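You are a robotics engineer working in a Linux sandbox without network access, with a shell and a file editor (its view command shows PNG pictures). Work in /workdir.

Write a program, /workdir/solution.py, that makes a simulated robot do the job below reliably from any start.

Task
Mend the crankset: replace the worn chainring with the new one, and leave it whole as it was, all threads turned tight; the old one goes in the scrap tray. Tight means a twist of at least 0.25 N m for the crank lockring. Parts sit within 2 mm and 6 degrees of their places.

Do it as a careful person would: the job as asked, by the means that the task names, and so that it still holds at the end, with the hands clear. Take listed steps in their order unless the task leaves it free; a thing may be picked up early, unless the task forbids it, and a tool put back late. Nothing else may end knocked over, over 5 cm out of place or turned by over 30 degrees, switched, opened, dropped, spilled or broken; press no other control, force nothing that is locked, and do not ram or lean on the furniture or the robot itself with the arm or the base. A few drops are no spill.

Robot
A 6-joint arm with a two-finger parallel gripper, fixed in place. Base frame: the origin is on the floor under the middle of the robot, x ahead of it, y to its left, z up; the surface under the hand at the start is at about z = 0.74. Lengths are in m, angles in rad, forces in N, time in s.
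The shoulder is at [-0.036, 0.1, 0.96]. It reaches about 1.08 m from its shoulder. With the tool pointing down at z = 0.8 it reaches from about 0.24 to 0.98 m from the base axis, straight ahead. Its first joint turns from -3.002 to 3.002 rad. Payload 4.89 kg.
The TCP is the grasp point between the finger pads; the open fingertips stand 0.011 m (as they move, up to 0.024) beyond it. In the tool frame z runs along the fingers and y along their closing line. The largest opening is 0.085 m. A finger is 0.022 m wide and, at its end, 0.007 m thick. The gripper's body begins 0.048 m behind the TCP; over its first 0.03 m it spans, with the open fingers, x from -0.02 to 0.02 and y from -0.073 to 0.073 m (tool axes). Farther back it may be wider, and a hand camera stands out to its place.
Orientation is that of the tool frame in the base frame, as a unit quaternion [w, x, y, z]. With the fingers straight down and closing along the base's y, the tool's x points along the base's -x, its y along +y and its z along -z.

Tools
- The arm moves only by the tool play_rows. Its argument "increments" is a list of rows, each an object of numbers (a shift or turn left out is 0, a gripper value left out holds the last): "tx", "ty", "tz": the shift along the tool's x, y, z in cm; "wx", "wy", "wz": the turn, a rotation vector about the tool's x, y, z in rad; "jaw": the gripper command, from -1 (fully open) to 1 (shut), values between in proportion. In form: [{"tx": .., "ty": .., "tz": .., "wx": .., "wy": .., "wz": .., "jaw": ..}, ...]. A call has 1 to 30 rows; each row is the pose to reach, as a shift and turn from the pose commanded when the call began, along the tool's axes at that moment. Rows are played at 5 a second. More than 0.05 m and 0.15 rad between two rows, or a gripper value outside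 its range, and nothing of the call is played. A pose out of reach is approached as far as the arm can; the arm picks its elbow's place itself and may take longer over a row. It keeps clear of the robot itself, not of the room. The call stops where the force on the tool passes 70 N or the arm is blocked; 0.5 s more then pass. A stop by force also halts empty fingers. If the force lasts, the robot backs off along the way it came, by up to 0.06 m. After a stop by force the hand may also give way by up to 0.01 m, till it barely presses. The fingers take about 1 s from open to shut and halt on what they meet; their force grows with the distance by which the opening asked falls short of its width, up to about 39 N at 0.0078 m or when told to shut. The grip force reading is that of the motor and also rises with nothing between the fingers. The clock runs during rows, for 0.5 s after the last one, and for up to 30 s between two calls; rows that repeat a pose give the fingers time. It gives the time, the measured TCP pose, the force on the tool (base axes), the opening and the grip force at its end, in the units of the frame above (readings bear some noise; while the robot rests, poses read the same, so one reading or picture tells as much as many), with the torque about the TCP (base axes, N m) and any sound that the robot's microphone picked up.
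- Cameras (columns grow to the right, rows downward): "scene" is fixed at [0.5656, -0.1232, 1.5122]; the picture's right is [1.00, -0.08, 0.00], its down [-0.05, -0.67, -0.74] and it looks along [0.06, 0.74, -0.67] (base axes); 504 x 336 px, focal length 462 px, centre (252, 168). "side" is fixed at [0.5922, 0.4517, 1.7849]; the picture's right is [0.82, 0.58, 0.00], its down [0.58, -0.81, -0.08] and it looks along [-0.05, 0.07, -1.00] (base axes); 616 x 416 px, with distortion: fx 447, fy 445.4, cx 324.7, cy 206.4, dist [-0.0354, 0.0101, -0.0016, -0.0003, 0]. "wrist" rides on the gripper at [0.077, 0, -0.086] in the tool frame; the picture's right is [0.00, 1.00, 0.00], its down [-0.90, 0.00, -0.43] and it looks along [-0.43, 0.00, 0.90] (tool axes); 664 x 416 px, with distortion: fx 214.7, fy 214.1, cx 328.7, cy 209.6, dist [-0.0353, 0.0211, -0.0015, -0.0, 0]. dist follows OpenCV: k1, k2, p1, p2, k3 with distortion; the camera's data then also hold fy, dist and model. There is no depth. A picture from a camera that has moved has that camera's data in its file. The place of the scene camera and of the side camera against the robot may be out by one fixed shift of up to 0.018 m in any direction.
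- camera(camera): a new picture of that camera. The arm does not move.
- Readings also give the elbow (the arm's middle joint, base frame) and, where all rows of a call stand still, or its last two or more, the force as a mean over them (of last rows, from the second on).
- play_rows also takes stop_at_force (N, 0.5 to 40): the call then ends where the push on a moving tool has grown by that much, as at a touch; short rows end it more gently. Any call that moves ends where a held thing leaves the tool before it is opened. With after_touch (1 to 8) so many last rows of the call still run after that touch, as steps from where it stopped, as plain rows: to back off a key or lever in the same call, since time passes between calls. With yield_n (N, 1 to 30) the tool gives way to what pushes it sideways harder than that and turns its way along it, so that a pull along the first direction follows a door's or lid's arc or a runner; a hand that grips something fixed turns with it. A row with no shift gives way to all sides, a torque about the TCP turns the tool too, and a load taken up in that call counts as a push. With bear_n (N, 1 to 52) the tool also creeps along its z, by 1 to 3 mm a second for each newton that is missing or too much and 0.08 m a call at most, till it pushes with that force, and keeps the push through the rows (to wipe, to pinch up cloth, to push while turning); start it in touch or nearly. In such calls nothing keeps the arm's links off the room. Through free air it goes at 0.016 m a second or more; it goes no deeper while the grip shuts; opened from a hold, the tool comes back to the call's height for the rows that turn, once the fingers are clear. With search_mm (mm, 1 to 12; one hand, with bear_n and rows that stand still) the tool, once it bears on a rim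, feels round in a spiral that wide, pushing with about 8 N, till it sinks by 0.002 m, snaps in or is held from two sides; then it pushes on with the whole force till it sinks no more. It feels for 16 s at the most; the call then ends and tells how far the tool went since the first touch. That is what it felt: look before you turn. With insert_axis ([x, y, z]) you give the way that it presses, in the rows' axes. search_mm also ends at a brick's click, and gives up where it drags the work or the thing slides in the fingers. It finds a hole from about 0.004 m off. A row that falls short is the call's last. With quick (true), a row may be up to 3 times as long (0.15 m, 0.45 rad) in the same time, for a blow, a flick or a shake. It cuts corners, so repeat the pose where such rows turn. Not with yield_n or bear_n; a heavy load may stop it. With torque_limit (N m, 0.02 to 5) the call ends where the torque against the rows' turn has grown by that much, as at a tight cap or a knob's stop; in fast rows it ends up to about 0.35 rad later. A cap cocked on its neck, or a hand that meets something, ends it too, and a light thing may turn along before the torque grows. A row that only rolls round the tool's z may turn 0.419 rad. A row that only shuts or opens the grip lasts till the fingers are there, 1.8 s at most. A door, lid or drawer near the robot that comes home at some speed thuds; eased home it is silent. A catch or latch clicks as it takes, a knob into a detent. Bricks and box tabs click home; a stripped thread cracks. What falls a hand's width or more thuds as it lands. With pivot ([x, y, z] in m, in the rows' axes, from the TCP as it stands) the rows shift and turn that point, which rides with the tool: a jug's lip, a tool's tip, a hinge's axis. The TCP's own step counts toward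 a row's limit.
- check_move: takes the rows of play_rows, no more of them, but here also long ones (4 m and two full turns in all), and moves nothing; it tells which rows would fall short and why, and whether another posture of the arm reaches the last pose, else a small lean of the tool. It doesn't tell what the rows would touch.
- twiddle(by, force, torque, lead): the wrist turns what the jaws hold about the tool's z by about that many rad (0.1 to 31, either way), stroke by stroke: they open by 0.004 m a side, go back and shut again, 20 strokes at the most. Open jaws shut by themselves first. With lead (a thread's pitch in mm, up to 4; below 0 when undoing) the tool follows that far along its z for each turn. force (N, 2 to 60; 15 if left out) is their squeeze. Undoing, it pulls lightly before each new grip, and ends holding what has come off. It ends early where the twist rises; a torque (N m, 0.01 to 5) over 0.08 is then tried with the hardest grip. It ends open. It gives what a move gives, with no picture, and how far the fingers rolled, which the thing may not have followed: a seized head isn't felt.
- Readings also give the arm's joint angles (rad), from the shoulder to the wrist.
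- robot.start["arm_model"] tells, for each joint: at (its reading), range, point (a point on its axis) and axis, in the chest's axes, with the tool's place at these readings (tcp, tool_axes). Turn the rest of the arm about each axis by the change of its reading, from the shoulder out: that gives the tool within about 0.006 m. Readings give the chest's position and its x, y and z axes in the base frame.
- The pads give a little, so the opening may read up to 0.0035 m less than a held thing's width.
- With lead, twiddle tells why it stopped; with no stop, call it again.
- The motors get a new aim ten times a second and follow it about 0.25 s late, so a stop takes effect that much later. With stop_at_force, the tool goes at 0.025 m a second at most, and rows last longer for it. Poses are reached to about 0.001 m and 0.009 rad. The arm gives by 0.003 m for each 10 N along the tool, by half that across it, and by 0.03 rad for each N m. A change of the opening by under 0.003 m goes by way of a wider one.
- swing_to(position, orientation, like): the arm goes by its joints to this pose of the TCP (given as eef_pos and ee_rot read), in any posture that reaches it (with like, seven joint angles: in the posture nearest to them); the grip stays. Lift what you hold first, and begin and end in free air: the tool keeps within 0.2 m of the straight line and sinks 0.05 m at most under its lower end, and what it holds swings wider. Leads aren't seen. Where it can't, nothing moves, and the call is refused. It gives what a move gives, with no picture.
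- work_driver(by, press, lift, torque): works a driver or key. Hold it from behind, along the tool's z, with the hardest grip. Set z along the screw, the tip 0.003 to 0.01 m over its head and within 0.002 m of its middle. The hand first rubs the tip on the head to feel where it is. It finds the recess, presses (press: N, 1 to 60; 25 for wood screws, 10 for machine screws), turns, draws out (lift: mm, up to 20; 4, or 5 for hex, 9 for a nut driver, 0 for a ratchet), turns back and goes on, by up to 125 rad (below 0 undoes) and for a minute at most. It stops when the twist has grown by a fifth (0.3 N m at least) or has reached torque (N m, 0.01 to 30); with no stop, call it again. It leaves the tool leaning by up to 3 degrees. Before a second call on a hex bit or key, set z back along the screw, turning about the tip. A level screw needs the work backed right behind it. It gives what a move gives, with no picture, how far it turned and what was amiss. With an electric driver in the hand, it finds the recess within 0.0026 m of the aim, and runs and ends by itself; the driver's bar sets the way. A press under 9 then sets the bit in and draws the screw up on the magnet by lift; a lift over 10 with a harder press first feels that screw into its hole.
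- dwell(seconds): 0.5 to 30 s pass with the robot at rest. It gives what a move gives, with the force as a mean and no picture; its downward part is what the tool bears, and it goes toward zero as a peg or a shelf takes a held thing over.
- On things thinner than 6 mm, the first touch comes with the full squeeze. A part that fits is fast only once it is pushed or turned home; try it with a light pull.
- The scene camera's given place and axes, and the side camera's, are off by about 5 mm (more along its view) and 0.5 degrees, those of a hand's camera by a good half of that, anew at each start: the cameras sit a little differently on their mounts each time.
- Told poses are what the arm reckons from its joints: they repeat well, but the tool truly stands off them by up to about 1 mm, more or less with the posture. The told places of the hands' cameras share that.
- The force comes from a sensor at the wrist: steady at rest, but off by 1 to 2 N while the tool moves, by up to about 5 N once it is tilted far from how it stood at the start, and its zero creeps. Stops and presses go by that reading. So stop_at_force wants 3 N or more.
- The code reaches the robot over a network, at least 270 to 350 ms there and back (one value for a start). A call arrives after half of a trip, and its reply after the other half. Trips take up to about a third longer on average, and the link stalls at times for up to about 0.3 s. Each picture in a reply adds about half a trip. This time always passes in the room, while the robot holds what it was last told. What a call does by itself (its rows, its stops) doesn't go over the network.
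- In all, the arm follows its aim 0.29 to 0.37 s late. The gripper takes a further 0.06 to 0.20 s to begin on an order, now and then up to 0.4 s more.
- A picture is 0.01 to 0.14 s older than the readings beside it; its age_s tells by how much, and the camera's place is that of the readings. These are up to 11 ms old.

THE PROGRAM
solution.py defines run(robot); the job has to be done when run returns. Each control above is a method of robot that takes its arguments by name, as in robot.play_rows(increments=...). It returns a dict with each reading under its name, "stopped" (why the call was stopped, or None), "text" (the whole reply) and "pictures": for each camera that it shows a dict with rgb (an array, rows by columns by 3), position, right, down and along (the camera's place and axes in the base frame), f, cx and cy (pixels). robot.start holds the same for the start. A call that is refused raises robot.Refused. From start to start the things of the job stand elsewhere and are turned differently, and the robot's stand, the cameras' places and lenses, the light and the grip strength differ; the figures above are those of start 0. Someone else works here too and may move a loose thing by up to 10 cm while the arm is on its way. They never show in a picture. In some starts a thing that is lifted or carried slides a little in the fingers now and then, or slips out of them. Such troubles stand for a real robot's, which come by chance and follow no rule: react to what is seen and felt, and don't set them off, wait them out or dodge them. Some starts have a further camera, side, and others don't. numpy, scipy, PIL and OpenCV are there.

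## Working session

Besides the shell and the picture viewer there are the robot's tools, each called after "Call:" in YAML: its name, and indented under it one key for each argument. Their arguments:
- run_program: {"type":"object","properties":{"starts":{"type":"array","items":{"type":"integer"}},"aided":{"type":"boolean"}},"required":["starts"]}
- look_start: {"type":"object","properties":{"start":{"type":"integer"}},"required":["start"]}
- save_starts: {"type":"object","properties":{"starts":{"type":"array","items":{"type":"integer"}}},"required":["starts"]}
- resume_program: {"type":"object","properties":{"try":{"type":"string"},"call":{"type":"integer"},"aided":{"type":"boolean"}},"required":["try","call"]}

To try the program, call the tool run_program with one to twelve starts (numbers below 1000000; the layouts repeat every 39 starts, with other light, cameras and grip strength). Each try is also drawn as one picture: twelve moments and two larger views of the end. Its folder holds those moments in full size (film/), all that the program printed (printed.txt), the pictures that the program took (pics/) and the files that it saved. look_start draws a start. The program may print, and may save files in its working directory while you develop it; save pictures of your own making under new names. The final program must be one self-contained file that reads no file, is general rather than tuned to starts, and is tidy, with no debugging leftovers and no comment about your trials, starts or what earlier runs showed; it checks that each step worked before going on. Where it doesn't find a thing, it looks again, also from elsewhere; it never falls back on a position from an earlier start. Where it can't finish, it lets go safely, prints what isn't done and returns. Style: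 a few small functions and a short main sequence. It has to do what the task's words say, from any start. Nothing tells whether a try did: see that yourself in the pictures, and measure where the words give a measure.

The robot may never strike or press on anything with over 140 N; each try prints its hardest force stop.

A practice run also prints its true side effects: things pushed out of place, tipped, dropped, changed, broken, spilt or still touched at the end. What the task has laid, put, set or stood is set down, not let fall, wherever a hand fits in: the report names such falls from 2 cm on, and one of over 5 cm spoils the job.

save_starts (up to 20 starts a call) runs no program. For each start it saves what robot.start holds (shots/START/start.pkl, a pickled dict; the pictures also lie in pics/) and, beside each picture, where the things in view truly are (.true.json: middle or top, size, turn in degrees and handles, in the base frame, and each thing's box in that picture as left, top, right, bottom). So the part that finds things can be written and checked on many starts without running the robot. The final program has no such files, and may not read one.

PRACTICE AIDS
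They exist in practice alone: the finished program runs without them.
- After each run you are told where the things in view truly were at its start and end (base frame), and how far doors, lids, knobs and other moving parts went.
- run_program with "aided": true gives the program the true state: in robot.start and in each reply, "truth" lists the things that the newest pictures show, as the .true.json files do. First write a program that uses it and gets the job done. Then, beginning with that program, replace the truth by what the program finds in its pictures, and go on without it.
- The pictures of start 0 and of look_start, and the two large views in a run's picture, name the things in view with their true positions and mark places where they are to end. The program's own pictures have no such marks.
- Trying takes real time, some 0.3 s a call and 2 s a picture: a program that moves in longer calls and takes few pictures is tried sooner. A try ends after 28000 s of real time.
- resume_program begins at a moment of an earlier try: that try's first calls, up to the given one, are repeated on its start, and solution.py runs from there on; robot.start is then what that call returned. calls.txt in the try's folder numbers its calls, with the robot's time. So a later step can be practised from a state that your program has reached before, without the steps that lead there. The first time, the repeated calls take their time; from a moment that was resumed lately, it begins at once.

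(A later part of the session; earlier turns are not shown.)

```bash
cd /workdir/dev && cat build.sh && wc -l vis.py mot.py && cat mot.py
```

```text
cd /workdir/dev; cat vis.py mot.py "$@" > ../solution.py; cat vis.py mot.py > full.py; python3 -c "import ast;ast.parse(open('../solution.py').read())"
  295 vis.py
  571 mot.py
  866 total

# ---------------------------------------------------------------- the arm

class Setback(Exception):
    """A step did not work."""


def expect(condition, problem):
    if not condition:
        raise Setback(problem)


def tip(width):
    """How far the fingertips stand beyond the TCP at an opening."""
    return np.sqrt(0.0571 ** 2 - (width / 2 - 0.0065) ** 2) - 0.0329


def downward(turn, lean=0.0):
    """The tool pointing down, its camera side at a heading, its tip leaning away from that side."""
    return pose(turn=UP * turn) @ pose(turn=(np.pi, 0, 0)) @ pose(turn=(0, -lean, 0))


def facing(T):
    """The heading from a pose to the robot: there the wrist's roll is near its middle."""
    return np.arctan2(-T[1, 3], -T[0, 3])


def outward(T, distance):
    """Pose T, that much farther from the robot."""
    return pose(distance * np.r_[T[:2, 3], 0] / apart(T, BASE)) @ T


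def row(step):
    return dict(zip(("tx", "ty", "tz", "wx", "wy", "wz"), map(float, np.r_[100 * step[:3], step[3:]])))


class Arm:
    def __init__(self, robot):
        self.robot = robot
        self.read(robot.start)
        self.home = self.aim = self.tool
        self.mount = np.linalg.inv(self.tool) @ camera_pose(robot.start["pictures"]["wrist"])

    def read(self, reply):
        w, x, y, z = reply["ee_rot"]
        self.tool = pose(reply["eef_pos"], Rotation.from_quat([x, y, z, w]).as_rotvec())
        self.width, self.wrist = reply["grip_width"], reply["joint angles"][-1]
        self.twist = reply["wrist_torque"][2]
        if reply.get("stopped"):
            self.aim = self.tool

    def play(self, steps, **options):
        """Play steps from the commanded pose and keep track of that pose; False if the call was stopped."""
        reply = self.robot.play_rows(increments=[row(step) for step in steps], **options)
        self.aim = nudged(self.aim, steps[-1])
        self.read(reply)
        return not reply["stopped"]

    def move(self, target, pace=0.03, **options):
        """Go straight to a pose by pace metres a row; False if stopped on the way."""
        while True:
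            way = between(self.aim, target)
            length = np.linalg.norm(way[:3])
            count = int(max(length / pace, np.linalg.norm(way[3:]) / 0.12)) + 1
            if not self.play(np.linspace(way / count, way, count)[:30], **options):
                return False
            miss = between(self.aim, self.tool)
            self.aim = nudged(self.aim, miss * (1.0 if length > 0.1 or np.linalg.norm(miss[:3]) > 0.002 else 0.4))
            if count <= 30:
                return True

    def creep(self, target, pace=0.003, force=4):
        return self.move(target, pace, stop_at_force=force)

    def roll(self, angle, lead=0.0, pace=0.4, **options):
        count = min(int(abs(angle) / pace) + 1, 30)
        way = np.array([0, 0, lead * angle / (2 * np.pi), 0, 0, angle])
        return self.play(np.linspace(way / count, way, count), **options)

    def grip(self, width):
        self.read(self.robot.play_rows(increments=[{"jaw": float(1 - 2 * width / OPEN)}]))

    def rest(self, seconds):
        self.read(self.robot.dwell(seconds=seconds))

    def holds(self, part):
        return abs(self.width - part.width) < 0.004

    def reaches(self, *targets):
        """Whether all these poses are in reach with a centimetre to spare."""
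        for T in targets:
            way = [between(self.aim, Q) for Q in (self.aim @ pose(turn=-UP * self.wrist), outward(T, 0.01))]
            if "short" in self.robot.check_move(increments=[row(step) for step in way])["text"]:
                return False
        return True

    def picture(self, camera="wrist"):
        return self.robot.camera(camera=camera)["pictures"][camera]

    def view(self, part):
        return View(self.picture(), self.tool @ self.mount, part)

# ---------------------------------------------------------------- choosing a grasp

def grasp_on(part, turn, lean, room):
    """A tool pose in the part's axes; the fingers' lowest corner goes at most room under the part's middle."""
    slope = np.tan(abs(lean)) + 1e-9
    depth = min(room, BITE + FINGER * slope)
    beside = np.clip((max(depth - BITE, 0) + 0.001) / slope, 0.004, FINGER)
    corner = pose(turn=UP * turn) @ pose((np.copysign(beside, lean), 0, -depth))
    return corner @ downward(0, lean) @ pose((-np.copysign(FINGER, lean), 0, -tip(part.width)))


def clearance(tool, width, points):
    """The least gap between points and the fingers, the knuckles or the hand's body with its camera."""
    x, y, z = ((points - tool[:3, 3]) @ tool[:3, :3]).T
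    back, beside = tip(width) - z, abs(y) - width / 2
    fingers = np.max([abs(x) - FINGER, -beside, beside - 0.012 - 0.2 * back, -back], 0)
    knuckles = np.max([abs(x) - 0.02, beside - 0.04, 0.04 - back], 0)
    body = np.max([abs(x - 0.03) - 0.075, abs(y) - 0.05, 0.09 - back], 0)
    return np.min([fingers, knuckles, body], initial=1.0)


def sheet(x, y, z):
    """Points that cover a level rectangle."""
    xs, ys = np.meshgrid(np.arange(*x, 0.004), np.linspace(-y, y, int(y / 0.002) + 1))
    return np.c_[xs.ravel(), ys.ravel(), np.full(xs.size, z)]


def disc(radius, z):
    points = sheet((-radius, radius), radius, z)
    return points[np.linalg.norm(points[:, :2], axis=1) <= radius]


JIG = np.vstack([disc(0.02, 0.011), disc(0.025, -0.003), sheet((0, 0.185), 0.02, -0.014),
                 sheet((0.122, 0.152), 0.028, -0.004), sheet((-0.057, 0.217), 0.04, -0.054)])
TRAY_RIM = repeated(4, *(line((x, -0.09), (x, 0.09), (0, 0), 45) for x in (0.085, 0.09)))[:, [0, 1, 5]]
LEANS = np.radians([0, 6, 12, 18, 24, 30])

# ---------------------------------------------------------------- finding and carrying

class Bench:
    """What is known of the bench, and how to find and carry things on it."""

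    def __init__(self, robot):
        self.arm = Arm(robot)
        self.seat = pose(UP * (BENCH + SEAT_RISE))    # the chainring's place on the crank, once that is measured
        self.range = 1.15     # how far from there things are looked for
        self.known = {}       # where each part was last seen
        self.tried = []       # tool poses of grasps that failed
        self.held = None      # the part in the fingers
        self.hold = None      # its pose in the tool's axes

    @property
    def top(self):
        return self.seat[2, 3] - SEAT_RISE

    def clear(self, T):
        """Pose T, raised until the fingers and what they hold pass over everything."""
        sag = 0.068 * np.sin(tilt(T @ self.hold)) if self.held else 0.0
        return raised(T, max(0.0, self.seat[2, 3] + 0.047 + sag - T[2, 3]))

    def drawn_back(self, T):
        """Pose T, as high as that, but by way of the fingers' own axis."""
        return T @ pose(UP * (self.clear(T) - T)[2, 3] / T[2, 2])

    def travel(self, target):
        """Rise clear, then go over the target."""
        arm = self.arm
        if self.clear(arm.aim)[2, 3] > arm.aim[2, 3] + 0.003:
            expect(arm.creep(self.clear(arm.aim), 0.005, 15), "the hand was stopped on its way up")
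        if abs(arm.wrist + between(arm.aim, target)[5]) > 2.9 or abs(arm.wrist) > 2:
            expect(arm.roll(-arm.wrist), "the hand was stopped as it turned")
        expect(arm.move(self.clear(target), 0.02 if self.held else 0.035), "the hand was stopped or lost its load")

    def look_at(self, part, T, height, turn=0.0):
        """A view of a place from a camera that much over the crank; beside the held part, if there is one."""
        for lean, back in [(lean, 0) for lean in LEANS[:4]] + [(LEANS[3], back) for back in (0.06, 0.12, 0.2, 0.3)]:
            camera = downward(facing(T) + turn, lean) @ self.arm.mount
            camera[:3, 3] = T[:3, 3] + camera[:3, 2] * (self.seat[2, 3] + height - T[2, 3]) / camera[2, 2]
            aside = pose((0.13, -0.13, 0) if self.held else (0, 0, 0))
            tool = self.clear(outward(camera @ np.linalg.inv(self.arm.mount) @ aside, -back))
            if self.arm.reaches(tool):
                self.travel(tool)
                break
        return self.arm.view(part)

    def heights(self, part):
        """The heights at which a part's outline may lie."""
        return self.top + (np.array([TRAY_RISE]) if part is TRAY else part.thickness / 2 + np.arange(0, 0.075, 0.008))

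    def sightings(self, part):
        """Where the cameras now seem to show the part, the best first; only places with the bench's wood round them."""
        found = []
        for name in self.arm.robot.start["pictures"]:
            picture = self.arm.picture(name)
            view, wood = (View(picture, camera_pose(picture), kind) for kind in (part, WOOD))
            score, T = best(view.scan(pose((*self.seat[:2, 3], z)), self.range) for z in self.heights(part)[::4])
            around = arc(0.14, 1, (0, self.top), 36)[None, :, [0, 1, 5]] + (*T[:2, 3], 0)
            if score > 0.12 and apart(T, self.seat) < self.range and wood.likeness_at(around).mean() > 0.4:
                found.append((score, T))
        return [(T, 0.0) for _, T in sorted(found, key=lambda match: -match[0])]

    def hints(self, part):
        """Places worth a look, each with a turn of the hand: where the part was, and where it seems to be."""
        last = [self.known[part]] if part in self.known else []
        yield from ((T, 0.0) for T in last)
        yield from self.sightings(part)
        yield from ((T, turn) for T in last for turn in (1.0, -1.0))
        for swing in (0.0, -0.3, 0.3):
            self.travel(pose(turn=UP * swing) @ self.arm.home)
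            yield from self.sightings(part)

    def find(self, part):
        """The part's pose, from a close look."""
        if part in self.known and self.confirm(part, self.known[part]):
            return self.known[part]
        for hint, turn in self.hints(part):
            beyond = max(0.0, apart(hint, BASE) - apart(self.seat, BASE)) if WORN in self.known else 0.0
            view = self.look_at(part, outward(hint, -beyond), 0.22, turn)
            planes = [pose((*hint[:2, 3], z)) for z in self.heights(part)]
            share, T = view.search(planes, 0.2)
            if share < 0.6 and part is not TRAY:
                share, T = best([(share, T), view.search([p @ s for p in planes[::2] for s in SLOPES], 0.13)])
            if share > 0.3 and any(self.confirm(part, T, side) for side in (0.0, 1.0, -1.0)):
                return self.known[part]
        raise Setback(f"the {part.name} was not found")

    def confirm(self, part, guess, turn=0.0):
        """Look closely for the part about a guessed pose and note where it is; from two sides if it is tilted or has moved."""
        height = 0.19 if part is TRAY else 0.145
        view = self.look_at(part, guess, height, turn)
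        share, T = best([view.fit(guess), view.search([raised(levelled(guess), z) for z in (-0.004, 0.004)], 0.02)])
        if share >= 0.45 and (tilt(T) > 0.07 or np.linalg.norm(between(guess, T)[:3]) > 0.02):
            other = self.look_at(part, T, height, turn + (-1.0 if turn > 0 else 1.0))
            share, T = best(view.fit(Q, others=[other]) for Q in (T, view.mirrored(T), levelled(T)))
        if share >= 0.45:
            self.known[part] = view.by_label(T, guess) if part in (WORN, NEW) else T
        return share >= 0.45

    def obstacles(self, part):
        """Points on top of what the hand has to keep clear of when it takes a part."""
        things = [(self.seat, JIG), (self.known[TRAY], TRAY_RIM)]
        if part is LOCKRING:
            things.append((self.seat, disc(RIM, 0.002)))
        return np.vstack([placed(T, points) for T, points in things])

    def choose_grasp(self, part, T, goal):
        """The roomiest and most upright grasp not yet tried that is in reach here and at the goal."""
        room = min(T[2, 3] - self.top, part.thickness / 2 if part is LOCKRING else 1.0) - 0.0007
        turns = np.arange(-5, 6) * np.pi / 8 + facing(T) - heading(T) if part is LOCKRING else np.arange(4) * np.pi / 2
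        points = self.obstacles(part)
        points = points[points[:, 2] > T[2, 3] - min(room, BITE) + 0.002 - 0.04 * np.sin(tilt(T))]

        def merit(grasp):
            tool = T @ grasp
            again = sum(np.linalg.norm(between(tool, other) * [50, 50, 50, 2, 2, 2]) < 1 for other in self.tried)
            return (min(clearance(tool, part.width, points), 0.005) - 0.004 * (tilt(grasp) + again)
                    - 0.003 * tilt(tool) ** 4 + 0.0005 * np.cos(heading(tool) - facing(T)))

        grasps = [grasp_on(part, turn, lean, room) for turn in turns for lean in np.r_[LEANS, -LEANS[1:]]]
        for grasp in sorted((grasp for grasp in grasps if tilt(T @ grasp) < 0.7), key=merit, reverse=True):
            there = self.tool_for(part, goal, np.linalg.inv(grasp))
            if self.arm.reaches(T @ grasp, self.clear(T @ grasp), self.clear(there)):
                return grasp
        raise Setback(f"the {part.name} is out of reach")

    def tool_for(self, part, goal, hold):
        """The tool pose that brings a part so held to its goal; only the new chainring's heading matters."""
        tool = goal @ np.linalg.inv(hold)
        return tool if part is NEW else goal @ pose(turn=UP * (facing(goal) - heading(tool))) @ np.linalg.inv(hold)

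    def pick(self, part, T, goal):
        arm = self.arm
        T = levelled(T) if tilt(T) < 0.04 else T
        grasp = self.choose_grasp(part, T, goal)
        ready = T @ grasp @ pose(-UP * 0.022)
        self.travel(self.drawn_back(ready))
        arm.grip(part.width + SLACK)
        free = arm.creep(ready, 0.005)
        share, T = arm.view(part).fit(T, level=True)
        expect(share > 0.35, f"the {part.name} is no longer there")
        self.known[part] = T
        self.tried.append(T @ grasp)
        if free:
            arm.creep(T @ grasp)
        bite = tip(part.width) - between(arm.tool, T)[2]
        expect(bite > -0.0012, f"the fingers met something beside the {part.name}")
        arm.grip(part.width - SQUEEZE)
        self.held, self.hold = part, np.linalg.inv(arm.tool) @ T
        self.check_hold()

    def check_hold(self):
        expect(self.arm.holds(self.held), f"the {self.held.name} is not in the fingers")

    def see_hold(self):
        """Measure how the part now lies in the fingers."""
        self.check_hold()
        view, tool = self.arm.view(self.held), self.arm.tool
        middle = pose(self.hold[:3, 3])
        slides = [np.eye(4)] + [nudged(np.eye(4), side * step) for side in (-1, 1)
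                                for step in np.diag([0.006, 0, 0.006, 0, 0.3, 0.15]) if step.any()]
        share, T = best(view.fit(tool @ middle @ slide @ np.linalg.inv(middle) @ self.hold) for slide in slides)
        if share > 0.3:
            self.hold = np.linalg.inv(tool) @ T

    def lift(self):
        """Take the held part up; a lockring under the chainring is first drawn out sideways."""
        arm = self.arm
        x, y, z = between(self.seat, arm.aim @ self.hold)[:3]
        if self.held is LOCKRING and z < -0.01 and np.hypot(x, y) < RIM + 0.035:
            way = self.seat[:3, 1] * (np.copysign(np.sqrt((RIM + 0.035) ** 2 - x ** 2), y) - y)
            arm.creep(pose(way + UP * 0.004) @ arm.aim, force=10)
        expect(arm.creep(self.clear(arm.aim), 0.004, 15), f"the {self.held.name} caught or slipped")

    def carry(self, goal, gap):
        """Bring the held part to that far over its goal."""
        self.lift()
        self.see_hold()
        self.travel(self.tool_for(self.held, goal, self.hold))
        self.see_hold()
        self.arm.creep(raised(self.tool_for(self.held, goal, self.hold), gap), 0.005)
        self.see_hold()

    def lower(self, goal, gap):
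        """Line the held part up that far over its goal and lower it to a touch; gives how far over it then stands."""
        tool = self.tool_for(self.held, goal, self.hold)
        self.arm.creep(raised(tool, gap), 0.004)
        self.check_hold()
        self.arm.creep(raised(tool, -0.003), 0.001)
        self.see_hold()
        return (self.arm.tool @ self.hold)[2, 3] - goal[2, 3]

    def let_go(self):
        """Open the fingers a little and draw them back."""
        if self.held:
            self.known[self.held] = self.arm.tool @ self.hold
            self.arm.grip(self.held.width + SLACK)
        self.held = None
        self.arm.creep(self.drawn_back(self.arm.aim), 0.005, 15)
        self.arm.grip(OPEN)

    def put_down(self):
        """Lower whatever is still in the fingers until it rests, and let go."""
        self.arm.rest(1.0)
        if self.held and self.arm.width > self.held.width - SQUEEZE + 0.003:
            self.arm.creep(raised(self.arm.aim, self.top + 0.015 - self.arm.aim[2, 3]))
        self.let_go()

# ---------------------------------------------------------------- the thread

def on_thread(bench, T):
    return apart(T, bench.seat) < 0.0035 and (T - bench.seat)[2, 3] < LOCKRING_RISE + THREAD + 0.007 and tilt(T) < 0.09


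def feel_lockring(bench):
    """Touch the lockring's top with both fingertips; gives how much higher it stands than when it is home."""
    arm = bench.arm
    bench.let_go()
    arm.grip(0.038)
    rise = LOCKRING_RISE + LOCKRING.thickness / 2 + tip(arm.width)
    over = pose(bench.seat[:3, 3] + UP * rise) @ downward(heading(arm.aim))
    arm.creep(raised(over, 0.012))
    expect(not arm.creep(raised(over, -0.015), 0.001), "the lockring was not felt")
    return arm.tool[2, 3] - over[2, 3]


def grip_lockring(bench, wrist, squeeze=SQUEEZE, lift=0.0):
    """Close the fingers on the lockring on its thread, their tips just over the chainring, at a roll of the wrist."""
    arm = bench.arm
    middle = pose(bench.seat[:3, 3] + UP * LOCKRING_RISE)
    grasp = grasp_on(LOCKRING, 0, 0, 0.003 - lift)
    if not bench.held:
        bench.travel(middle @ pose(turn=UP * heading(arm.aim)) @ grasp)
    arm.grip(LOCKRING.width + SLACK)
    arm.roll(wrist - arm.wrist)
    arm.creep(middle @ pose(turn=UP * heading(arm.aim)) @ grasp, force=8)
    arm.grip(LOCKRING.width - squeeze)
    bench.held, bench.hold = LOCKRING, np.linalg.inv(arm.tool) @ raised(middle, THREAD)
    bench.check_hold()


def comes_off(arm):
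    """Pull lightly on the gripped lockring; if the thread holds it, relax again."""
    before = arm.tool[2, 3]
    pull = np.array([0, 0, -0.003, 0, 0, 0])
    if not arm.play([pull / 2, pull, pull]) or arm.tool[2, 3] - before > 0.0018:
        return True
    arm.play([-pull])
    return False


def unscrew(bench):
    """Turn the lockring until it is off its thread, and keep hold of it."""
    for _ in range(10):
        grip_lockring(bench, STROKE / 2)
        bench.arm.roll(-STROKE, PITCH, torque_limit=1.5)
        if comes_off(bench.arm):
            return
    raise Setback("the lockring does not come off")


def run_down(bench):
    """Screw the lockring home in a light grip; if it binds or does not catch, back it off again."""
    for stroke in range(8):
        grip_lockring(bench, -STROKE / 2, squeeze=0.0032, lift=0.0015)
        bench.arm.play([np.array([0, 0, 0.001, 0, 0, 0])])
        stopped = not bench.arm.roll(STROKE, PITCH, 0.19, torque_limit=0.12)
        overdue = stroke * STROKE > 2 * np.pi * THREAD / PITCH
        if (stopped or overdue) and feel_lockring(bench) < 0.0008:
            return
    unscrew(bench)
    raise Setback("the lockring does not run down its thread")


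def twist_tight(bench):
    """Twist on in the full grip, by short brisk steps; each three readings count by their middle one."""
    grip_lockring(bench, -0.5)
    twists, reached = [0.0, 0.0], 0.0
    while len(twists) < 12 and reached < TIGHT_AIM:
        bench.arm.roll(0.08)
        twists.append(bench.arm.twist)
        reached = max(reached, np.median(twists[-3:]))
    bench.let_go()
    reached -= bench.arm.twist
    expect(reached > TIGHT, "the lockring does not get tight")
    print(f"The lockring is tightened to {reached:.2f} N m.")

# ---------------------------------------------------------------- the job

def measure_crank(bench):
    """Find the crank, calibrate the hand's camera on it, and feel its height."""
    arm = bench.arm
    rough = raised(levelled(bench.find(LOCKRING)), -LOCKRING_RISE)
    seat = arm.view(WORN).search([raised(rough, z) for z in np.arange(-0.012, 0.013, 0.004)], 0.015, level=True)[1]
    bench.travel(pose(seat[:3, 3] + UP * 0.047) @ downward(facing(seat)))
    shots = []
    for wrist in (0.0, -1.25, -2.5, 1.25, 2.5):
        arm.roll(wrist - arm.wrist)
        arm.rest(0.5)
        shots.append((arm.picture(), arm.tool))
    share, mount, seat = calibrate(shots, arm.mount, seat)
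    expect(share > 0.4, "the crank could not be measured")
    for picture, tool in reversed(shots):
        seat = View(picture, tool @ mount, WORN).by_label(seat, seat)
    bench.seat, bench.range = seat, 0.5
    error = feel_lockring(bench)
    arm.mount = pose(-UP * error) @ mount
    bench.seat = bench.known[WORN] = raised(seat, error)
    expect(abs(feel_lockring(bench)) < 0.0006, "two touches of the crank do not agree")
    bench.let_go()


def free_spot(bench):
    """A pose for the lockring on bare wood, near the crank and on the robot's side of it."""
    wish = raised(outward(bench.seat, -0.165), -SEAT_RISE)
    view = bench.look_at(WOOD, wish, 0.2)
    cell = 0.004
    x, y = np.meshgrid(*[np.arange(-0.2, 0.2, cell)] * 2)
    points = wish[:3, 3] + np.dstack([x, y, 0 * x])
    wood = cv2.medianBlur(np.uint8(view.likeness_at(points) > 0.5), 3)
    room = cv2.distanceTransform(np.pad(wood, 1), cv2.DIST_L2, 5)[1:-1, 1:-1] * cell
    room = np.minimum(room, np.linalg.norm(points[..., :2] - bench.seat[:2, 3], axis=2) - RIM)
    merit = np.minimum(room, 0.075) - 0.1 * np.hypot(x, y)
    spot = np.unravel_index(np.argmax(merit), merit.shape)
    expect(room[spot] > 0.04, "no free place for the lockring was seen")
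    return pose(points[spot] + UP * LOCKRING.thickness / 2)


def remove_lockring(bench):
    def laid_aside(T):
        return T[2, 3] < bench.top + 0.009 and apart(T, bench.seat) > 0.11 and apart(T, bench.known[TRAY]) > 0.11

    spot = free_spot(bench)
    bench.find(TRAY)
    lockring = bench.find(LOCKRING)
    if laid_aside(lockring):
        return
    if on_thread(bench, lockring):
        unscrew(bench)
    else:
        bench.pick(LOCKRING, lockring, spot)
    bench.carry(spot, 0.012)
    bench.lower(spot, 0.008)
    bench.let_go()
    expect(laid_aside(bench.find(LOCKRING)), "the lockring does not lie on the bench")


def scrap_worn_chainring(bench):
    def floor():
        return raised(levelled(bench.find(TRAY)), WORN.thickness / 2 - TRAY_DEPTH)

    goal = floor()
    bench.pick(WORN, bench.find(WORN), goal)
    for _ in range(4):
        bench.carry(goal, TRAY_DEPTH + 0.012)
        if bench.arm.view(TRAY).fit(bench.known[TRAY], level=True)[0] > 0.2 and bench.lower(goal, 0.016) < 0.014:
            break
        goal = floor()
    else:
        raise Setback("the worn chainring does not go into the tray")
    bench.let_go()
    ring = bench.find(WORN)
    x, y, z = between(floor(), ring)[:3]
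    expect(max(abs(x), abs(y)) < 0.025 and z < 0.006, "the worn chainring does not lie in the tray")


def on_splines(bench, T):
    off = between(bench.seat, T)
    return np.linalg.norm(off[:2]) < 0.002 and off[2] < 0.002 and np.linalg.norm(off[3:]) < np.radians(5)


def fit_new_chainring(bench):
    ring = bench.find(NEW)
    if on_splines(bench, ring):
        return
    bench.pick(NEW, ring, bench.seat)
    bench.carry(bench.seat, 0.02)
    gap = 0.016
    for x, y, turn in ((0, 0, 0), (0, 0, 0), (0, 0, 2), (0, 0, -2), (1, 0, 0), (-1, 0, 0), (0, 1, 0), (0, -1, 0)):
        left = bench.lower(bench.seat @ pose((0.0007 * x, 0.0007 * y, 0), UP * np.radians(turn)), gap)
        if left < 0.0015:
            break
        gap = left + 0.003
    bench.let_go()
    expect(on_splines(bench, bench.find(NEW)), "the new chainring does not sit on its splines")


def set_lockring(bench):
    """Set the lockring on the start of its thread."""
    lockring = bench.find(LOCKRING)
    if on_thread(bench, lockring):
        return
    start = raised(bench.seat, LOCKRING_RISE + THREAD)
    bench.pick(LOCKRING, lockring, start)
    bench.carry(start, 0.014)
    for x, y in ((0, 0), (0, 0), (1, 0), (-1, 0), (0, 1), (0, -1)):
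        if bench.lower(start @ pose((0.0012 * x, 0.0012 * y, 0)), 0.009) < 0.0025:
            break
    bench.let_go()
    expect(on_thread(bench, bench.find(LOCKRING)), "the lockring does not sit on its thread")


def reassemble_crankset(bench):
    fit_new_chainring(bench)
    set_lockring(bench)
    run_down(bench)
    twist_tight(bench)
    expect(abs(feel_lockring(bench)) < 0.001, "the lockring is not home")
    bench.travel(raised(bench.arm.aim, 0.15))


def attempt(step, bench):
    """Do a step; after a setback, let go safely, look again and retry."""
    for _ in range(10):
        try:
            step(bench)
            return True
        except (Setback, bench.arm.robot.Refused) as problem:
            print(f"Setback: {problem}.")
            bench.put_down()
    return False


def run(robot):
    bench = Bench(robot)
    steps = [measure_crank, remove_lockring, scrap_worn_chainring, reassemble_crankset]
    while steps and attempt(steps[0], bench):
        steps.pop(0)
    left = ", ".join(step.__name__.replace("_", " ") for step in steps)
    print(f"Not done: {left}." if steps else "The crankset is mended.")
```

```bash
cd /workdir/dev && cat vis.py
```

```text
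"""Replace a crankset's worn chainring.

The lockring is unscrewed and laid aside, the worn chainring goes into the scrap tray, the new one onto the
splines, and the lockring is screwed back on and tightened. Parts are located by fitting their outlines to
pictures; heights are confirmed by touch and tightness by the wrist's torque.
"""
from dataclasses import dataclass

import cv2
import numpy as np
from scipy.optimize import least_squares
from scipy.spatial.transform import Rotation

UP = np.array([0.0, 0.0, 1.0])
BASE = np.eye(4)
BENCH = 0.74              # rough height of the bench, for the first look
SEAT_RISE = 0.060         # middle of the mounted chainring over the bench
LOCKRING_RISE = 0.0065    # middle of the tight lockring over that of the chainring
TRAY_RISE, TRAY_DEPTH = 0.030, 0.026
RIM = 0.069               # a chainring's radius over its teeth
PITCH, THREAD = 0.001, 0.004
STROKE = 5.6              # the wrist's roll in one grip, rad
TIGHT, TIGHT_AIM = 0.33, 0.5    # twist accepted, with a margin over the 0.25 asked, and aimed at, N m
OPEN = 0.085
SLACK, SQUEEZE = 0.010, 0.012   # opening over a part's width to pass it, and under its width to grip it
FINGER = 0.011            # half a finger's width
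BITE = 0.007              # how far the fingertips go under a part's middle, given room

# ---------------------------------------------------------------- poses (4 x 4)

def pose(shift=(0, 0, 0), turn=(0, 0, 0)):
    T = np.eye(4)
    T[:3, :3] = Rotation.from_rotvec(np.array(turn, float)).as_matrix()
    T[:3, 3] = shift
    return T


def between(a, b):
    """Shift and rotation vector that lead from pose a to pose b, in a's axes."""
    T = np.linalg.inv(a) @ b
    return np.r_[T[:3, 3], Rotation.from_matrix(T[:3, :3]).as_rotvec()]


def nudged(T, step):
    return T @ pose(step[:3], step[3:6])


def placed(T, points):
    return points @ T[:3, :3].T + T[:3, 3]


def raised(T, height):
    return pose(UP * height) @ T


def apart(a, b):
    """The level distance between two poses."""
    return np.linalg.norm((a - b)[:2, 3])


def heading(T):
    return np.arctan2(T[1, 0], T[0, 0])


def tilt(T):
    return np.arccos(min(1.0, abs(T[2, 2])))


def levelled(T):
    return pose(T[:3, 3], UP * heading(T))

# ---------------------------------------------------------------- the parts

def arc(radius, side, wall, count, span=2 * np.pi):
    """Outline rows (x, y, normal x, normal y, foot z, top z); the normals point out of the material."""
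    a = ((np.arange(count) + 0.5) / count - 0.5) * span
    way = np.c_[np.cos(a), np.sin(a)]
    return np.c_[radius * way, side * way, np.tile(wall, (count, 1))]


def line(a, b, wall, count):
    """A straight piece of outline with the material on its left."""
    way = np.subtract(b, a) / np.linalg.norm(np.subtract(b, a))
    return np.c_[np.linspace(a, b, count), np.tile([way[1], -way[0], *wall], (count, 1))]


def repeated(times, *pieces):
    """The pieces of outline, evenly repeated round the middle."""
    rows = np.vstack(pieces)
    spins = (pose(turn=UP * 2 * np.pi * k / times)[:2, :2] for k in range(times))
    return np.vstack([np.c_[rows[:, :2] @ spin, rows[:, 2:4] @ spin, rows[:, 4:]] for spin in spins])


def ramp(value, low, high):
    return np.clip((value - low) / (high - low), 0, 1)


def red(r, g, b):
    likeness, redness = ramp((r - g) / (r + g + 20), 0.24, 0.42), r - 1.9 * g + 0.9 * b
    return likeness, np.clip(redness, 0, 0.5 * np.average(redness, weights=(likeness > 0.9) + 1e-9))


def blue(r, g, b):
    return ramp((b - (r + g) / 2) / (b + 25), 0.22, 0.4), b - (r + g) / 2


def black(r, g, b):
    bright = (np.maximum(r, b) + 3) / (np.percentile(r, 70) + 3)
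    return ramp(np.log(bright), -0.3, -1.5), -np.sqrt(bright)


def grey(r, g, b):
    likeness = ramp((r - b) / (r + b + 10), 0.22, 0.08)
    return likeness, likeness


def brown(r, g, b):
    likeness = (1 - grey(r, g, b)[0]) * (1 - red(r, g, b)[0]) * (1 - black(r, g, b)[0] ** 2)
    return np.pad(likeness[1:-1, 1:-1], 1), likeness      # nothing beyond the picture counts as wood


@dataclass(eq=False)
class Part:
    name: str
    outline: np.ndarray
    thickness: float
    colour: object        # (r, g, b) -> likeness from 0 to 1, and an image for sharp edges
    margin: float         # how far to either side of the outline the contrast holds
    turns: int            # headings worth trying in a quarter turn
    width: float = 0.0    # where the fingers take it


PLATE, COLLAR = (0.0, 0.002), (-0.0035, 0.0045)
WINDOWS = repeated(4, arc(0.0299, 1, PLATE, 12, 0.85), arc(0.0539, -1, PLATE, 20, 1.15),
                   line((0.0293, 0.0174), (0.0404, 0.0303), PLATE, 9),
                   line((0.0404, -0.0303), (0.0293, -0.0174), PLATE, 9))
LOCKRING = Part("crank lockring", np.vstack([arc(0.0275, 1, COLLAR, 72), arc(0.019, -1, COLLAR, 48)]),
                0.009, red, 0.004, 1, 0.055)
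WORN = Part("worn chainring", np.vstack([WINDOWS, arc(0.0593, 1, (0.0018, 0.002), 96)]), 0.004, black, 0.0025, 12, 0.060)
NEW = Part("new chainring", WINDOWS, 0.004, blue, 0.003, 12, 0.060)
TRAY = Part("scrap tray", repeated(4, line((0.09, -0.075), (0.09, 0.075), (0, 0), 30)), 0.0, grey, 0.007, 15)
WOOD = Part("bench", None, 0.0, brown, 0.0, 0)
SLOPES = [pose(turn=slope * np.array([np.cos(a), np.sin(a), 0]))
          for slope, count in ((0.2, 6), (0.4, 12), (0.6, 16)) for a in np.arange(count) * 2 * np.pi / count]

# ---------------------------------------------------------------- seeing

def sample(image, uv):
    uv = uv.astype(np.float32)
    return cv2.remap(image, uv[..., 0], uv[..., 1], cv2.INTER_LINEAR, borderMode=cv2.BORDER_REPLICATE)


def camera_pose(picture):
    T = pose(picture["position"])
    T[:3, :3] = Rotation.from_matrix(np.transpose([picture[k] for k in ("right", "down", "along")])).as_matrix()
    return T


class View:
    """One picture, prepared for finding one part."""

    def __init__(self, picture, camera, part):
        self.picture, self.camera, self.part = picture, camera, part
        rgb = cv2.GaussianBlur(np.asarray(picture["rgb"], np.float32), (0, 0), 0.6)
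        self.likeness, self.contrast = (np.float32(i) for i in part.colour(*cv2.split(rgb)))

    def project(self, points):
        p = self.picture
        local = (points - self.camera[:3, 3]) @ self.camera[:3, :3]
        x, y = (np.clip(local[..., i] / np.maximum(local[..., 2], 1e-3), -3, 3) for i in (0, 1))
        k1, k2, p1, p2, k3 = p.get("dist", np.zeros(5))
        r2 = x * x + y * y
        gain = 1 + r2 * (k1 + r2 * (k2 + r2 * k3)) + 2 * (p1 * y + p2 * x)
        return np.stack([p["f"] * (x * gain + p2 * r2) + p["cx"],
                         p.get("fy", p["f"]) * (y * gain + p1 * r2) + p["cy"]], -1)

    def likeness_at(self, points):
        return sample(self.likeness, self.project(points))

    def silhouette(self, T):
        """The outline's points and normals in the part's axes: a wall in sight ends at its foot."""
        eye = (np.linalg.inv(T) @ self.camera)[:3, 3]
        xy, normal, wall = np.hsplit(self.part.outline, 3)
        z = np.where(((eye[:2] - xy) * normal).sum(1) > 0, *wall.T)
        return np.c_[xy, z], np.c_[normal, 0 * z], eye

    def edges(self, T, reach):
        """Outline points for which the picture has an edge within reach pixels, those edges, and their normals."""
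        points, normals, _ = self.silhouette(T)
        uv = self.project(placed(T, points))
        along = self.project(placed(T, points + 1e-4 * np.cross(UP, normals))) - uv
        across = along[:, ::-1] * [-1, 1] / (np.linalg.norm(along, axis=1, keepdims=True) + 1e-9)
        steps = np.arange(-reach - 1, reach + 1.01, 0.25)

        def drop(image, gap):
            inner, outer = (sample(image, uv[:, None] + (steps + s)[:, None] * across[:, None]) for s in (-gap, gap))
            return inner - outer

        strength = np.maximum(drop(self.contrast, 0.75), 0) * (drop(self.likeness, 2.0) > 0.3)
        peak = steps[np.argmax(strength * np.exp(-0.3 * (steps / reach) ** 2), 1)]
        weight = strength ** 2 * (abs(steps - peak[:, None]) <= 1)
        offset = weight @ steps / (weight.sum(1) + 1e-12)
        good = (strength.max(1) > 0) & (abs(peak) <= reach)
        return points[good], (uv + offset[:, None] * across)[good], across[good]

    def misfit(self, T, edges):
        points, uv, across = edges
        return ((self.project(placed(T, points)) - uv) * across).sum(1)

    def fit(self, T, level=False, others=()):
        """Pull pose T onto the edges of this view and of others; gives the share of the outline that matches, and the pose.

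        A seventh unknown takes up how far blur makes the part look swollen."""
        def misfits(step):
            return [view.misfit(nudged(T, step), found) + step[6] for view, found in edges]

        hold = np.array([20, 20, 20, *[1e4 if level else 3] * 2, 3 if self.part.turns > 1 else 1e4, 1])
        for reach in (7, 5, 3, 2, 2):
            edges = [(view, view.edges(T, reach)) for view in (self, *others)]
            step = least_squares(lambda s: np.concatenate([*misfits(s), hold * s]), np.zeros(7),
                                 loss="cauchy", f_scale=reach / 4, x_scale=[1, 1, 1, 30, 30, 30, 1000], max_nfev=12).x
            matched = min(np.sum(abs(misfit) < 0.8) for misfit in misfits(step))
            T = nudged(T, step * (hold < 1e4))
        return matched / len(self.part.outline), T

    def mirrored(self, T):
        """The other tilt in which a flat part looks nearly the same from here."""
        eye = between(T, self.camera)[:3]
        axis = np.cross(UP, eye)
        return T @ pose(turn=2 * np.arctan2(np.linalg.norm(axis), eye[2]) * axis / np.linalg.norm(axis))

    def scan(self, plane, radius):
        """The best match of the outline on a plane, within radius of its origin: score and pose."""
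        part, cell = self.part, self.part.margin * 0.6
        size = int(np.linalg.norm(part.outline[:, :2], axis=1).max() / cell) + 8
        ticks = np.arange(-int(radius / cell) - size, int(radius / cell) + size + 1) * cell
        flat = self.likeness_at(np.dstack(np.meshgrid(ticks, ticks)) @ plane[:3, :2].T + plane[:3, 3])
        found = []
        for turn in np.arange(part.turns) * np.pi / 2 / part.turns:
            spin = pose(turn=(0, 0, turn))
            points, normals, eye = self.silhouette(plane @ spin)
            points = points - points[:, 2:] * np.clip(eye / eye[2], -2, 2)
            stencil = np.zeros((2 * size + 1,) * 2, np.float32)
            for side in (-1, 1):
                cells = np.rint((points + side * part.margin * normals) @ spin[:2, :3].T / cell).astype(int) + size
                np.add.at(stencil, (cells[:, 1], cells[:, 0]), -side / len(points))
            scores = cv2.matchTemplate(flat, cv2.GaussianBlur(stencil, (0, 0), 0.7), cv2.TM_CCORR)
            _, score, _, (col, row) = cv2.minMaxLoc(scores)
            found.append((score, plane @ pose((ticks[col + size], ticks[row + size], 0)) @ spin))
        return best(found)

    def search(self, planes, radius, level=False):
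        rough = sorted((self.scan(plane, radius) for plane in planes), key=lambda match: -match[0])
        return best(self.fit(T, level) for _, T in rough[:1 + len(rough) // 12])

    def by_label(self, T, guess):
        """A chainring's pose, turned by quarters so that its lettered spoke lies between -x and -y.

        If the letters are hidden, it is the quarter nearest to the guess."""
        along, across = np.meshgrid(np.linspace(0.035, 0.047, 13), np.linspace(-0.003, 0.003, 7))
        patch = np.dstack([across - along, -across - along, 0 * along + 0.003]) / np.sqrt(2)
        options = [T @ pose(turn=UP * k * np.pi / 2) for k in range(4)]
        detail = [sample(np.float32(self.picture["rgb"][..., 1]), self.project(placed(Q, patch))).std() for Q in options]
        if max(detail) > 3 * sorted(detail)[-2]:
            return options[np.argmax(detail)]
        return max(options, key=lambda Q: np.cos(heading(Q) - heading(guess)))


def best(matches):
    return max(matches, key=lambda match: match[0])


def calibrate(shots, mount, seat):
    """Fit the camera's mount and the crank's pose to (picture, tool pose) pairs taken at several wrist rolls."""
    chainring, lockring = ([(View(picture, None, part), tool, height) for picture, tool in shots]
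                           for part, height in ((WORN, 0), (LOCKRING, LOCKRING_RISE)))

    def adjusted(step):
        return pose((*step[:2], 0), (*step[2:4], 0)) @ mount, seat @ pose(step[4:7], UP * step[7])

    def arranged(step, views):
        camera, crank = adjusted(step)
        for view, tool, height in views:
            view.camera = tool @ camera
            yield view, raised(crank, height)

    def misfit(step, views, edges):
        return np.concatenate([view.misfit(T, e) for (view, T), e in zip(arranged(step, views), edges)] + [50 * step])

    step = np.zeros(8)
    for reach in (20, 14, 10, 7, 5, 3, 2, 2):
        views = chainring + lockring if reach > 3 else chainring
        edges = [view.edges(T, reach) for view, T in arranged(step, views)]
        step = least_squares(misfit, step, args=(views, edges), loss="cauchy", f_scale=reach / 4, max_nfev=15).x
    return np.sum(abs(misfit(step, views, edges)) < 0.8) / len(shots) / len(WORN.outline), *adjusted(step)
```

```bash
cd /workdir && cat dev/dbg.py && grep -h "grasp" runs/02[23]_start*/log.txt | cut -c1-160 | head -40; ls runs | tail -30
```

```text
# ======== development logging (not part of the final program)
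import pickle as _pk, time as _tm, sys as _sys
np.set_printoptions(precision=1, suppress=True, linewidth=200)
_L = open('log.txt', 'w'); _S = dict(n=0, truth=None, clock=0, shots=[])
def _log(*a, loud=False):
    print('%6.1f' % _S['clock'], *a, file=_L, flush=True)
    if loud: print('%.0f' % _S['clock'], *a)
def _fmt(x):
    if isinstance(x, np.ndarray) and x.shape == (4, 4): return f"<{x[:3,3]*1000} h{np.degrees(heading(x)):.1f} t{np.degrees(x[:2,2])}>"
    if isinstance(x, Part): return x.name
    if isinstance(x, (tuple, list)): return '(' + ', '.join(_fmt(i) for i in x) + ')'
    if isinstance(x, float): return '%.4f' % x
    if isinstance(x, np.ndarray) and x.shape == (3,): return str(x * 1000)
    return str(x) if isinstance(x, (int, bool, str, np.bool_, type(None))) else '.'
def _true(part):
    for t in _S['truth'] or []:
        if t['name'] == part.name: return f"TRUE {t.get('centre') or t.get('top')} {t.get('yaw')} {t.get('tilt')}"
    return ''
class _R:
    def __init__(s, r): s.r = r; s.start = r.start; s.Refused = r.Refused
    def __getattr__(s, k):
        def f(**kw):
            r = getattr(s.r, k)(**kw); _S['n'] += 1
            if 'clock' in r: _S['clock'] = r['clock']
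            if k == 'camera':
                _S['truth'] = r.get('truth'); b = _S['b']
                _S['shots'].append(dict(pic=r['pictures'][kw['camera']], cam=kw['camera'], tool=b.arm.tool, mount=b.arm.mount, truth=r.get('truth'), seat=b.seat, width=b.arm.width, held=b.held and b.held.name, hold=b.hold, by=[_sys._getframe(i).f_code.co_name for i in range(2, 6)], clock=_S['clock']))
                _log('   #%d shot %d %s' % (_S['n'], len(_S['shots']) - 1, kw['camera']))
            elif k != 'check_move':
                rows = kw.get('increments', [{}])
                extra = {a: v for a, v in r.items() if a not in ('clock','eef_pos','ee_rot','force','wrist_torque','grip_width','grasp_force','stopped','text','truth','pictures','elbow','chest position','chest axes','joint angles','mean force') and not a.startswith(('joints', 'stop'))}
                _log('   #%d' % _S['n'], len(rows), {a: round(v, 2) for a, v in rows[-1].items() if abs(v) > .015}, '->', r['eef_pos'], 'F', r['force'], 'T', r['wrist_torque'][2], 'w', r['grip_width'], r['grasp_force'], 'j', r['joint angles'][-1], (r['stopped'] or '')[8:60], extra or '')
                if extra: _log('EXTRA', str(extra)[:100], loud=True)
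            return r
        return f
def _wrap(o, name):
    g = o[name] if isinstance(o, dict) else getattr(o, name)
    def f(*a, **k):
        r = g(*a, **k); b = _S['b']; part = next((x for x in a if isinstance(x, Part)), b.held)
        _log(name, _fmt(a[1:]) if name not in ('search', 'lower', 'pick', 'choose_grasp') else '', '=', _fmt(r), *(('hold', _fmt(b.hold), _fmt(b.arm.tool @ b.hold)) if b.held else ()), _true(part) if part else '')
        return r
    f.__name__ = name
    o.__setitem__(name, f) if isinstance(o, dict) else setattr(o, name, f)
for _n in ('find', 'confirm', 'choose_grasp', 'pick', 'see_hold', 'lower', 'sightings'): _wrap(Bench, _n)
for _n in ('search',): _wrap(View, _n)
for _n in ('calibrate', 'measure_crank', 'free_spot', 'comes_off', 'remove_lockring', 'scrap_worn_chainring', 'fit_new_chainring', 'set_lockring', 'on_thread', 'on_splines', 'feel_lockring', 'run_down', 'twist_tight'):
    if _n in globals(): _wrap(globals(), _n)
def _sb(self, *a): Exception.__init__(self, *a); _log('SETBACK #%d' % _S['n'], *a); print('#%d' % _S['n'], end=' ')
Setback.__init__ = _sb
_bi = Bench.__init__
def _init(self, r): _bi(self, r); _S['b'] = self
Bench.__init__ = _init
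_run = run
def run(robot):
    if int(np.sum(robot.start['pictures']['scene']['rgb'])) % 2: robot.start['pictures'].pop('side', None); print('(no side)', end=' ')
    try: _run(_R(robot))
    finally:
        _log('seat', _fmt(_S['b'].seat), 'cpu %.0f' % _tm.process_time())
        _pk.dump(_S['shots'], open('shots.pkl', 'wb'))
 178.2 choose_grasp  = <[ 0.   0.  12.1] h-90.0 t[-0.  0.]> TRUE [0.58, 0.622, 0.8] -45.0 0
 228.7 choose_grasp  = <[ 0.   0.  12.1] h-90.0 t[-0.  0.]> TRUE [0.802, 0.433, 0.789] -47.0 0
 268.1 choose_grasp  = <[-0.   0.  16.4] h43.0 t[ 0. -0.]> TRUE [0.467, 0.501, 0.744] -35.0 0
 175.2 choose_grasp  = <[ 0.   0.  12.1] h-90.0 t[-0.  0.]> TRUE [0.58, 0.622, 0.8] -45.0 0
 225.4 choose_grasp  = <[ 0.   0.  12.1] h-90.0 t[-0.  0.]> TRUE [0.822, 0.389, 0.789] -30.0 0
 265.4 choose_grasp  = <[-0.   0.  16.4] h60.4 t[ 0. -0.]> TRUE [0.467, 0.501, 0.744] -35.0 0
 176.2 choose_grasp  = <[ 0.   0.  12.1] h-90.0 t[-0.  0.]> TRUE [0.544, 0.587, 0.8] -45.0 0
 224.9 choose_grasp  = <[ 0.   0.  12.1] h-90.0 t[-0.  0.]> TRUE [0.795, 0.504, 0.789] -49.0 0
 263.4 choose_grasp  = <[-0.   0.  16.4] h42.9 t[ 0. -0.]> TRUE [0.432, 0.466, 0.744] -35.0 0
 176.6 choose_grasp  = <[ 0.   0.  12.1] h-90.0 t[-0.  0.]> TRUE [0.473, 0.729, 0.8] -45.0 0
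 226.6 choose_grasp  = <[ 0.   0.  12.1] h-90.0 t[-0.  0.]> TRUE [0.675, 0.478, 0.789] -64.0 0
 266.8 choose_grasp  = <[-0.   0.  16.4] h71.0 t[ 0. -0.]> TRUE [0.382, 0.59, 0.744] -36.0 0
 302.4 choose_grasp  = <[ 0.  -0.  16.4] h-145.4 t[-0.  0.]> TRUE [0.391, 0.604, 0.744] -40.0 0
 338.6 choose_grasp  = <[ 0.  -0.  16.4] h-122.9 t[-0.  0.]> TRUE [0.416, 0.641, 0.744] -26.0 0
 363.8 choose_grasp  = <[ 0.  -0.  16.4] h-140.1 t[-0.  0.]> TRUE [0.366, 0.698, 0.744] -31.0 0
 171.5 choose_grasp  = <[ 0.   0.  12.1] h-90.0 t[-0.  0.]> TRUE [0.474, 0.587, 0.8] -45.0 0
 218.9 choose_grasp  = <[ 0.   0.  12.1] h-90.0 t[-0.  0.]> TRUE [0.617, 0.263, 0.789] -65.0 0
 256.1 choose_grasp  = <[-0.   0.  16.4] h89.5 t[ 0. -0.]> TRUE [0.37, 0.458, 0.744] -30.0 0
 169.8 choose_grasp  = <[ 0.   0.  12.1] h-90.0 t[-0.  0.]> TRUE [0.438, 0.693, 0.8] -45.0 0
 217.6 choose_grasp  = <[ 0.   0.  12.1] h-90.0 t[-0.  0.]> TRUE [0.535, 0.424, 0.789] -39.0 0
 254.8 choose_grasp  = <[-0.   0.  16.4] h88.2 t[ 0. -0.]> TRUE [0.35, 0.553, 0.744] -36.0 0
 279.4 choose_grasp  = <[ 0.  -0.  16.4] h-128.5 t[-0.  0.]> TRUE [0.435, 0.545, 0.744] -33.0 0
 176.4 choose_grasp  = <[ 0.   0.  12.1] h-90.0 t[-0.  0.]> TRUE [0.58, 0.693, 0.8] -45.0 0
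 225.5 choose_grasp  = <[ 0.  -4.2 11.7] h-90.0 t[-0.  11.9]> TRUE [0.822, 0.55, 0.789] -79.0 0
 267.7 choose_grasp  = <[-0.   0.  16.4] h55.6 t[ 0. -0.]> TRUE [0.474, 0.566, 0.744] -36.0 0
 178.1 choose_grasp  = <[ 0.   0.  12.1] h-90.0 t[-0.  0.]> TRUE [0.438, 0.693, 0.8] -45.0 0
 228.2 choose_grasp  = <[ 0.   0.  12.1] h-90.0 t[-0.  0.]> TRUE [0.559, 0.427, 0.789] -17.0 0
 268.4 choose_grasp  = <[-0.   0.  16.4] h70.8 t[ 0. -0.]> TRUE [0.35, 0.553, 0.744] -36.0 0
 185.9 choose_grasp  = <[ 0.   0.  12.1] h-90.0 t[-0.  0.]> TRUE [0.58, 0.622, 0.8] -45.0 0
 243.5 choose_grasp  = <[ 0.   0.  12.1] h-90.0 t[-0.  0.]> TRUE [0.813, 0.458, 0.789] -37.0 0
 285.5 choose_grasp  = <[-0.   0.  16.4] h43.4 t[ 0. -0.]> TRUE [0.467, 0.502, 0.744] -35.0 0
 184.2 choose_grasp  = <[ 0.   0.  12.1] h-90.0 t[-0.  0.]> TRUE [0.473, 0.729, 0.8] -45.0 0
 223.3 choose_grasp  = <[ 0.   0.  12.1] h-90.0 t[-0.  0.]> TRUE [0.374, 0.817, 0.766] -29.0 18
 280.9 choose_grasp  = <[ 0.   0.  12.1] h-90.0 t[-0.  0.]> TRUE [0.55, 0.49, 0.789] -49.0 0
 321.5 choose_grasp  = <[-0.   0.  16.4] h79.1 t[ 0. -0.]> TRUE [0.384, 0.59, 0.744] -41.0 0
 357.5 choose_grasp  = <[-0.   0.  16.4] h33.0 t[ 0. -0.]> TRUE [0.384, 0.59, 0.744] -40.0 0
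 171.0 choose_grasp  = <[ 0.   0.  12.1] h-90.0 t[-0.  0.]> TRUE [0.509, 0.693, 0.8] -45.0 0
 219.2 choose_grasp  = <[ 0.   0.  12.1] h-90.0 t[-0.  0.]> TRUE [0.614, 0.418, 0.789] -19.0 0
 258.0 choose_grasp  = <[-0.   0.  16.4] h75.8 t[ 0. -0.]> TRUE [0.411, 0.56, 0.744] -35.0 0
 180.8 choose_grasp  = <[ 0.   0.  12.1] h-90.0 t[-0.  0.]> TRUE [0.544, 0.658, 0.8] -45.0 0
019_start73
020_start73
021_start22
021_start62
021_start74
021_start75
021_start76
021_start77
022_start77
022_start78
022_start79
022_start80
022_start81
022_start82
022_start83
022_start84
022_start85
022_start86
022_start87
022_start88
023_start89
023_start90
023_start91
023_start92
023_start93
023_start94
023_start95
023_start96
023_start97
023_start98
```

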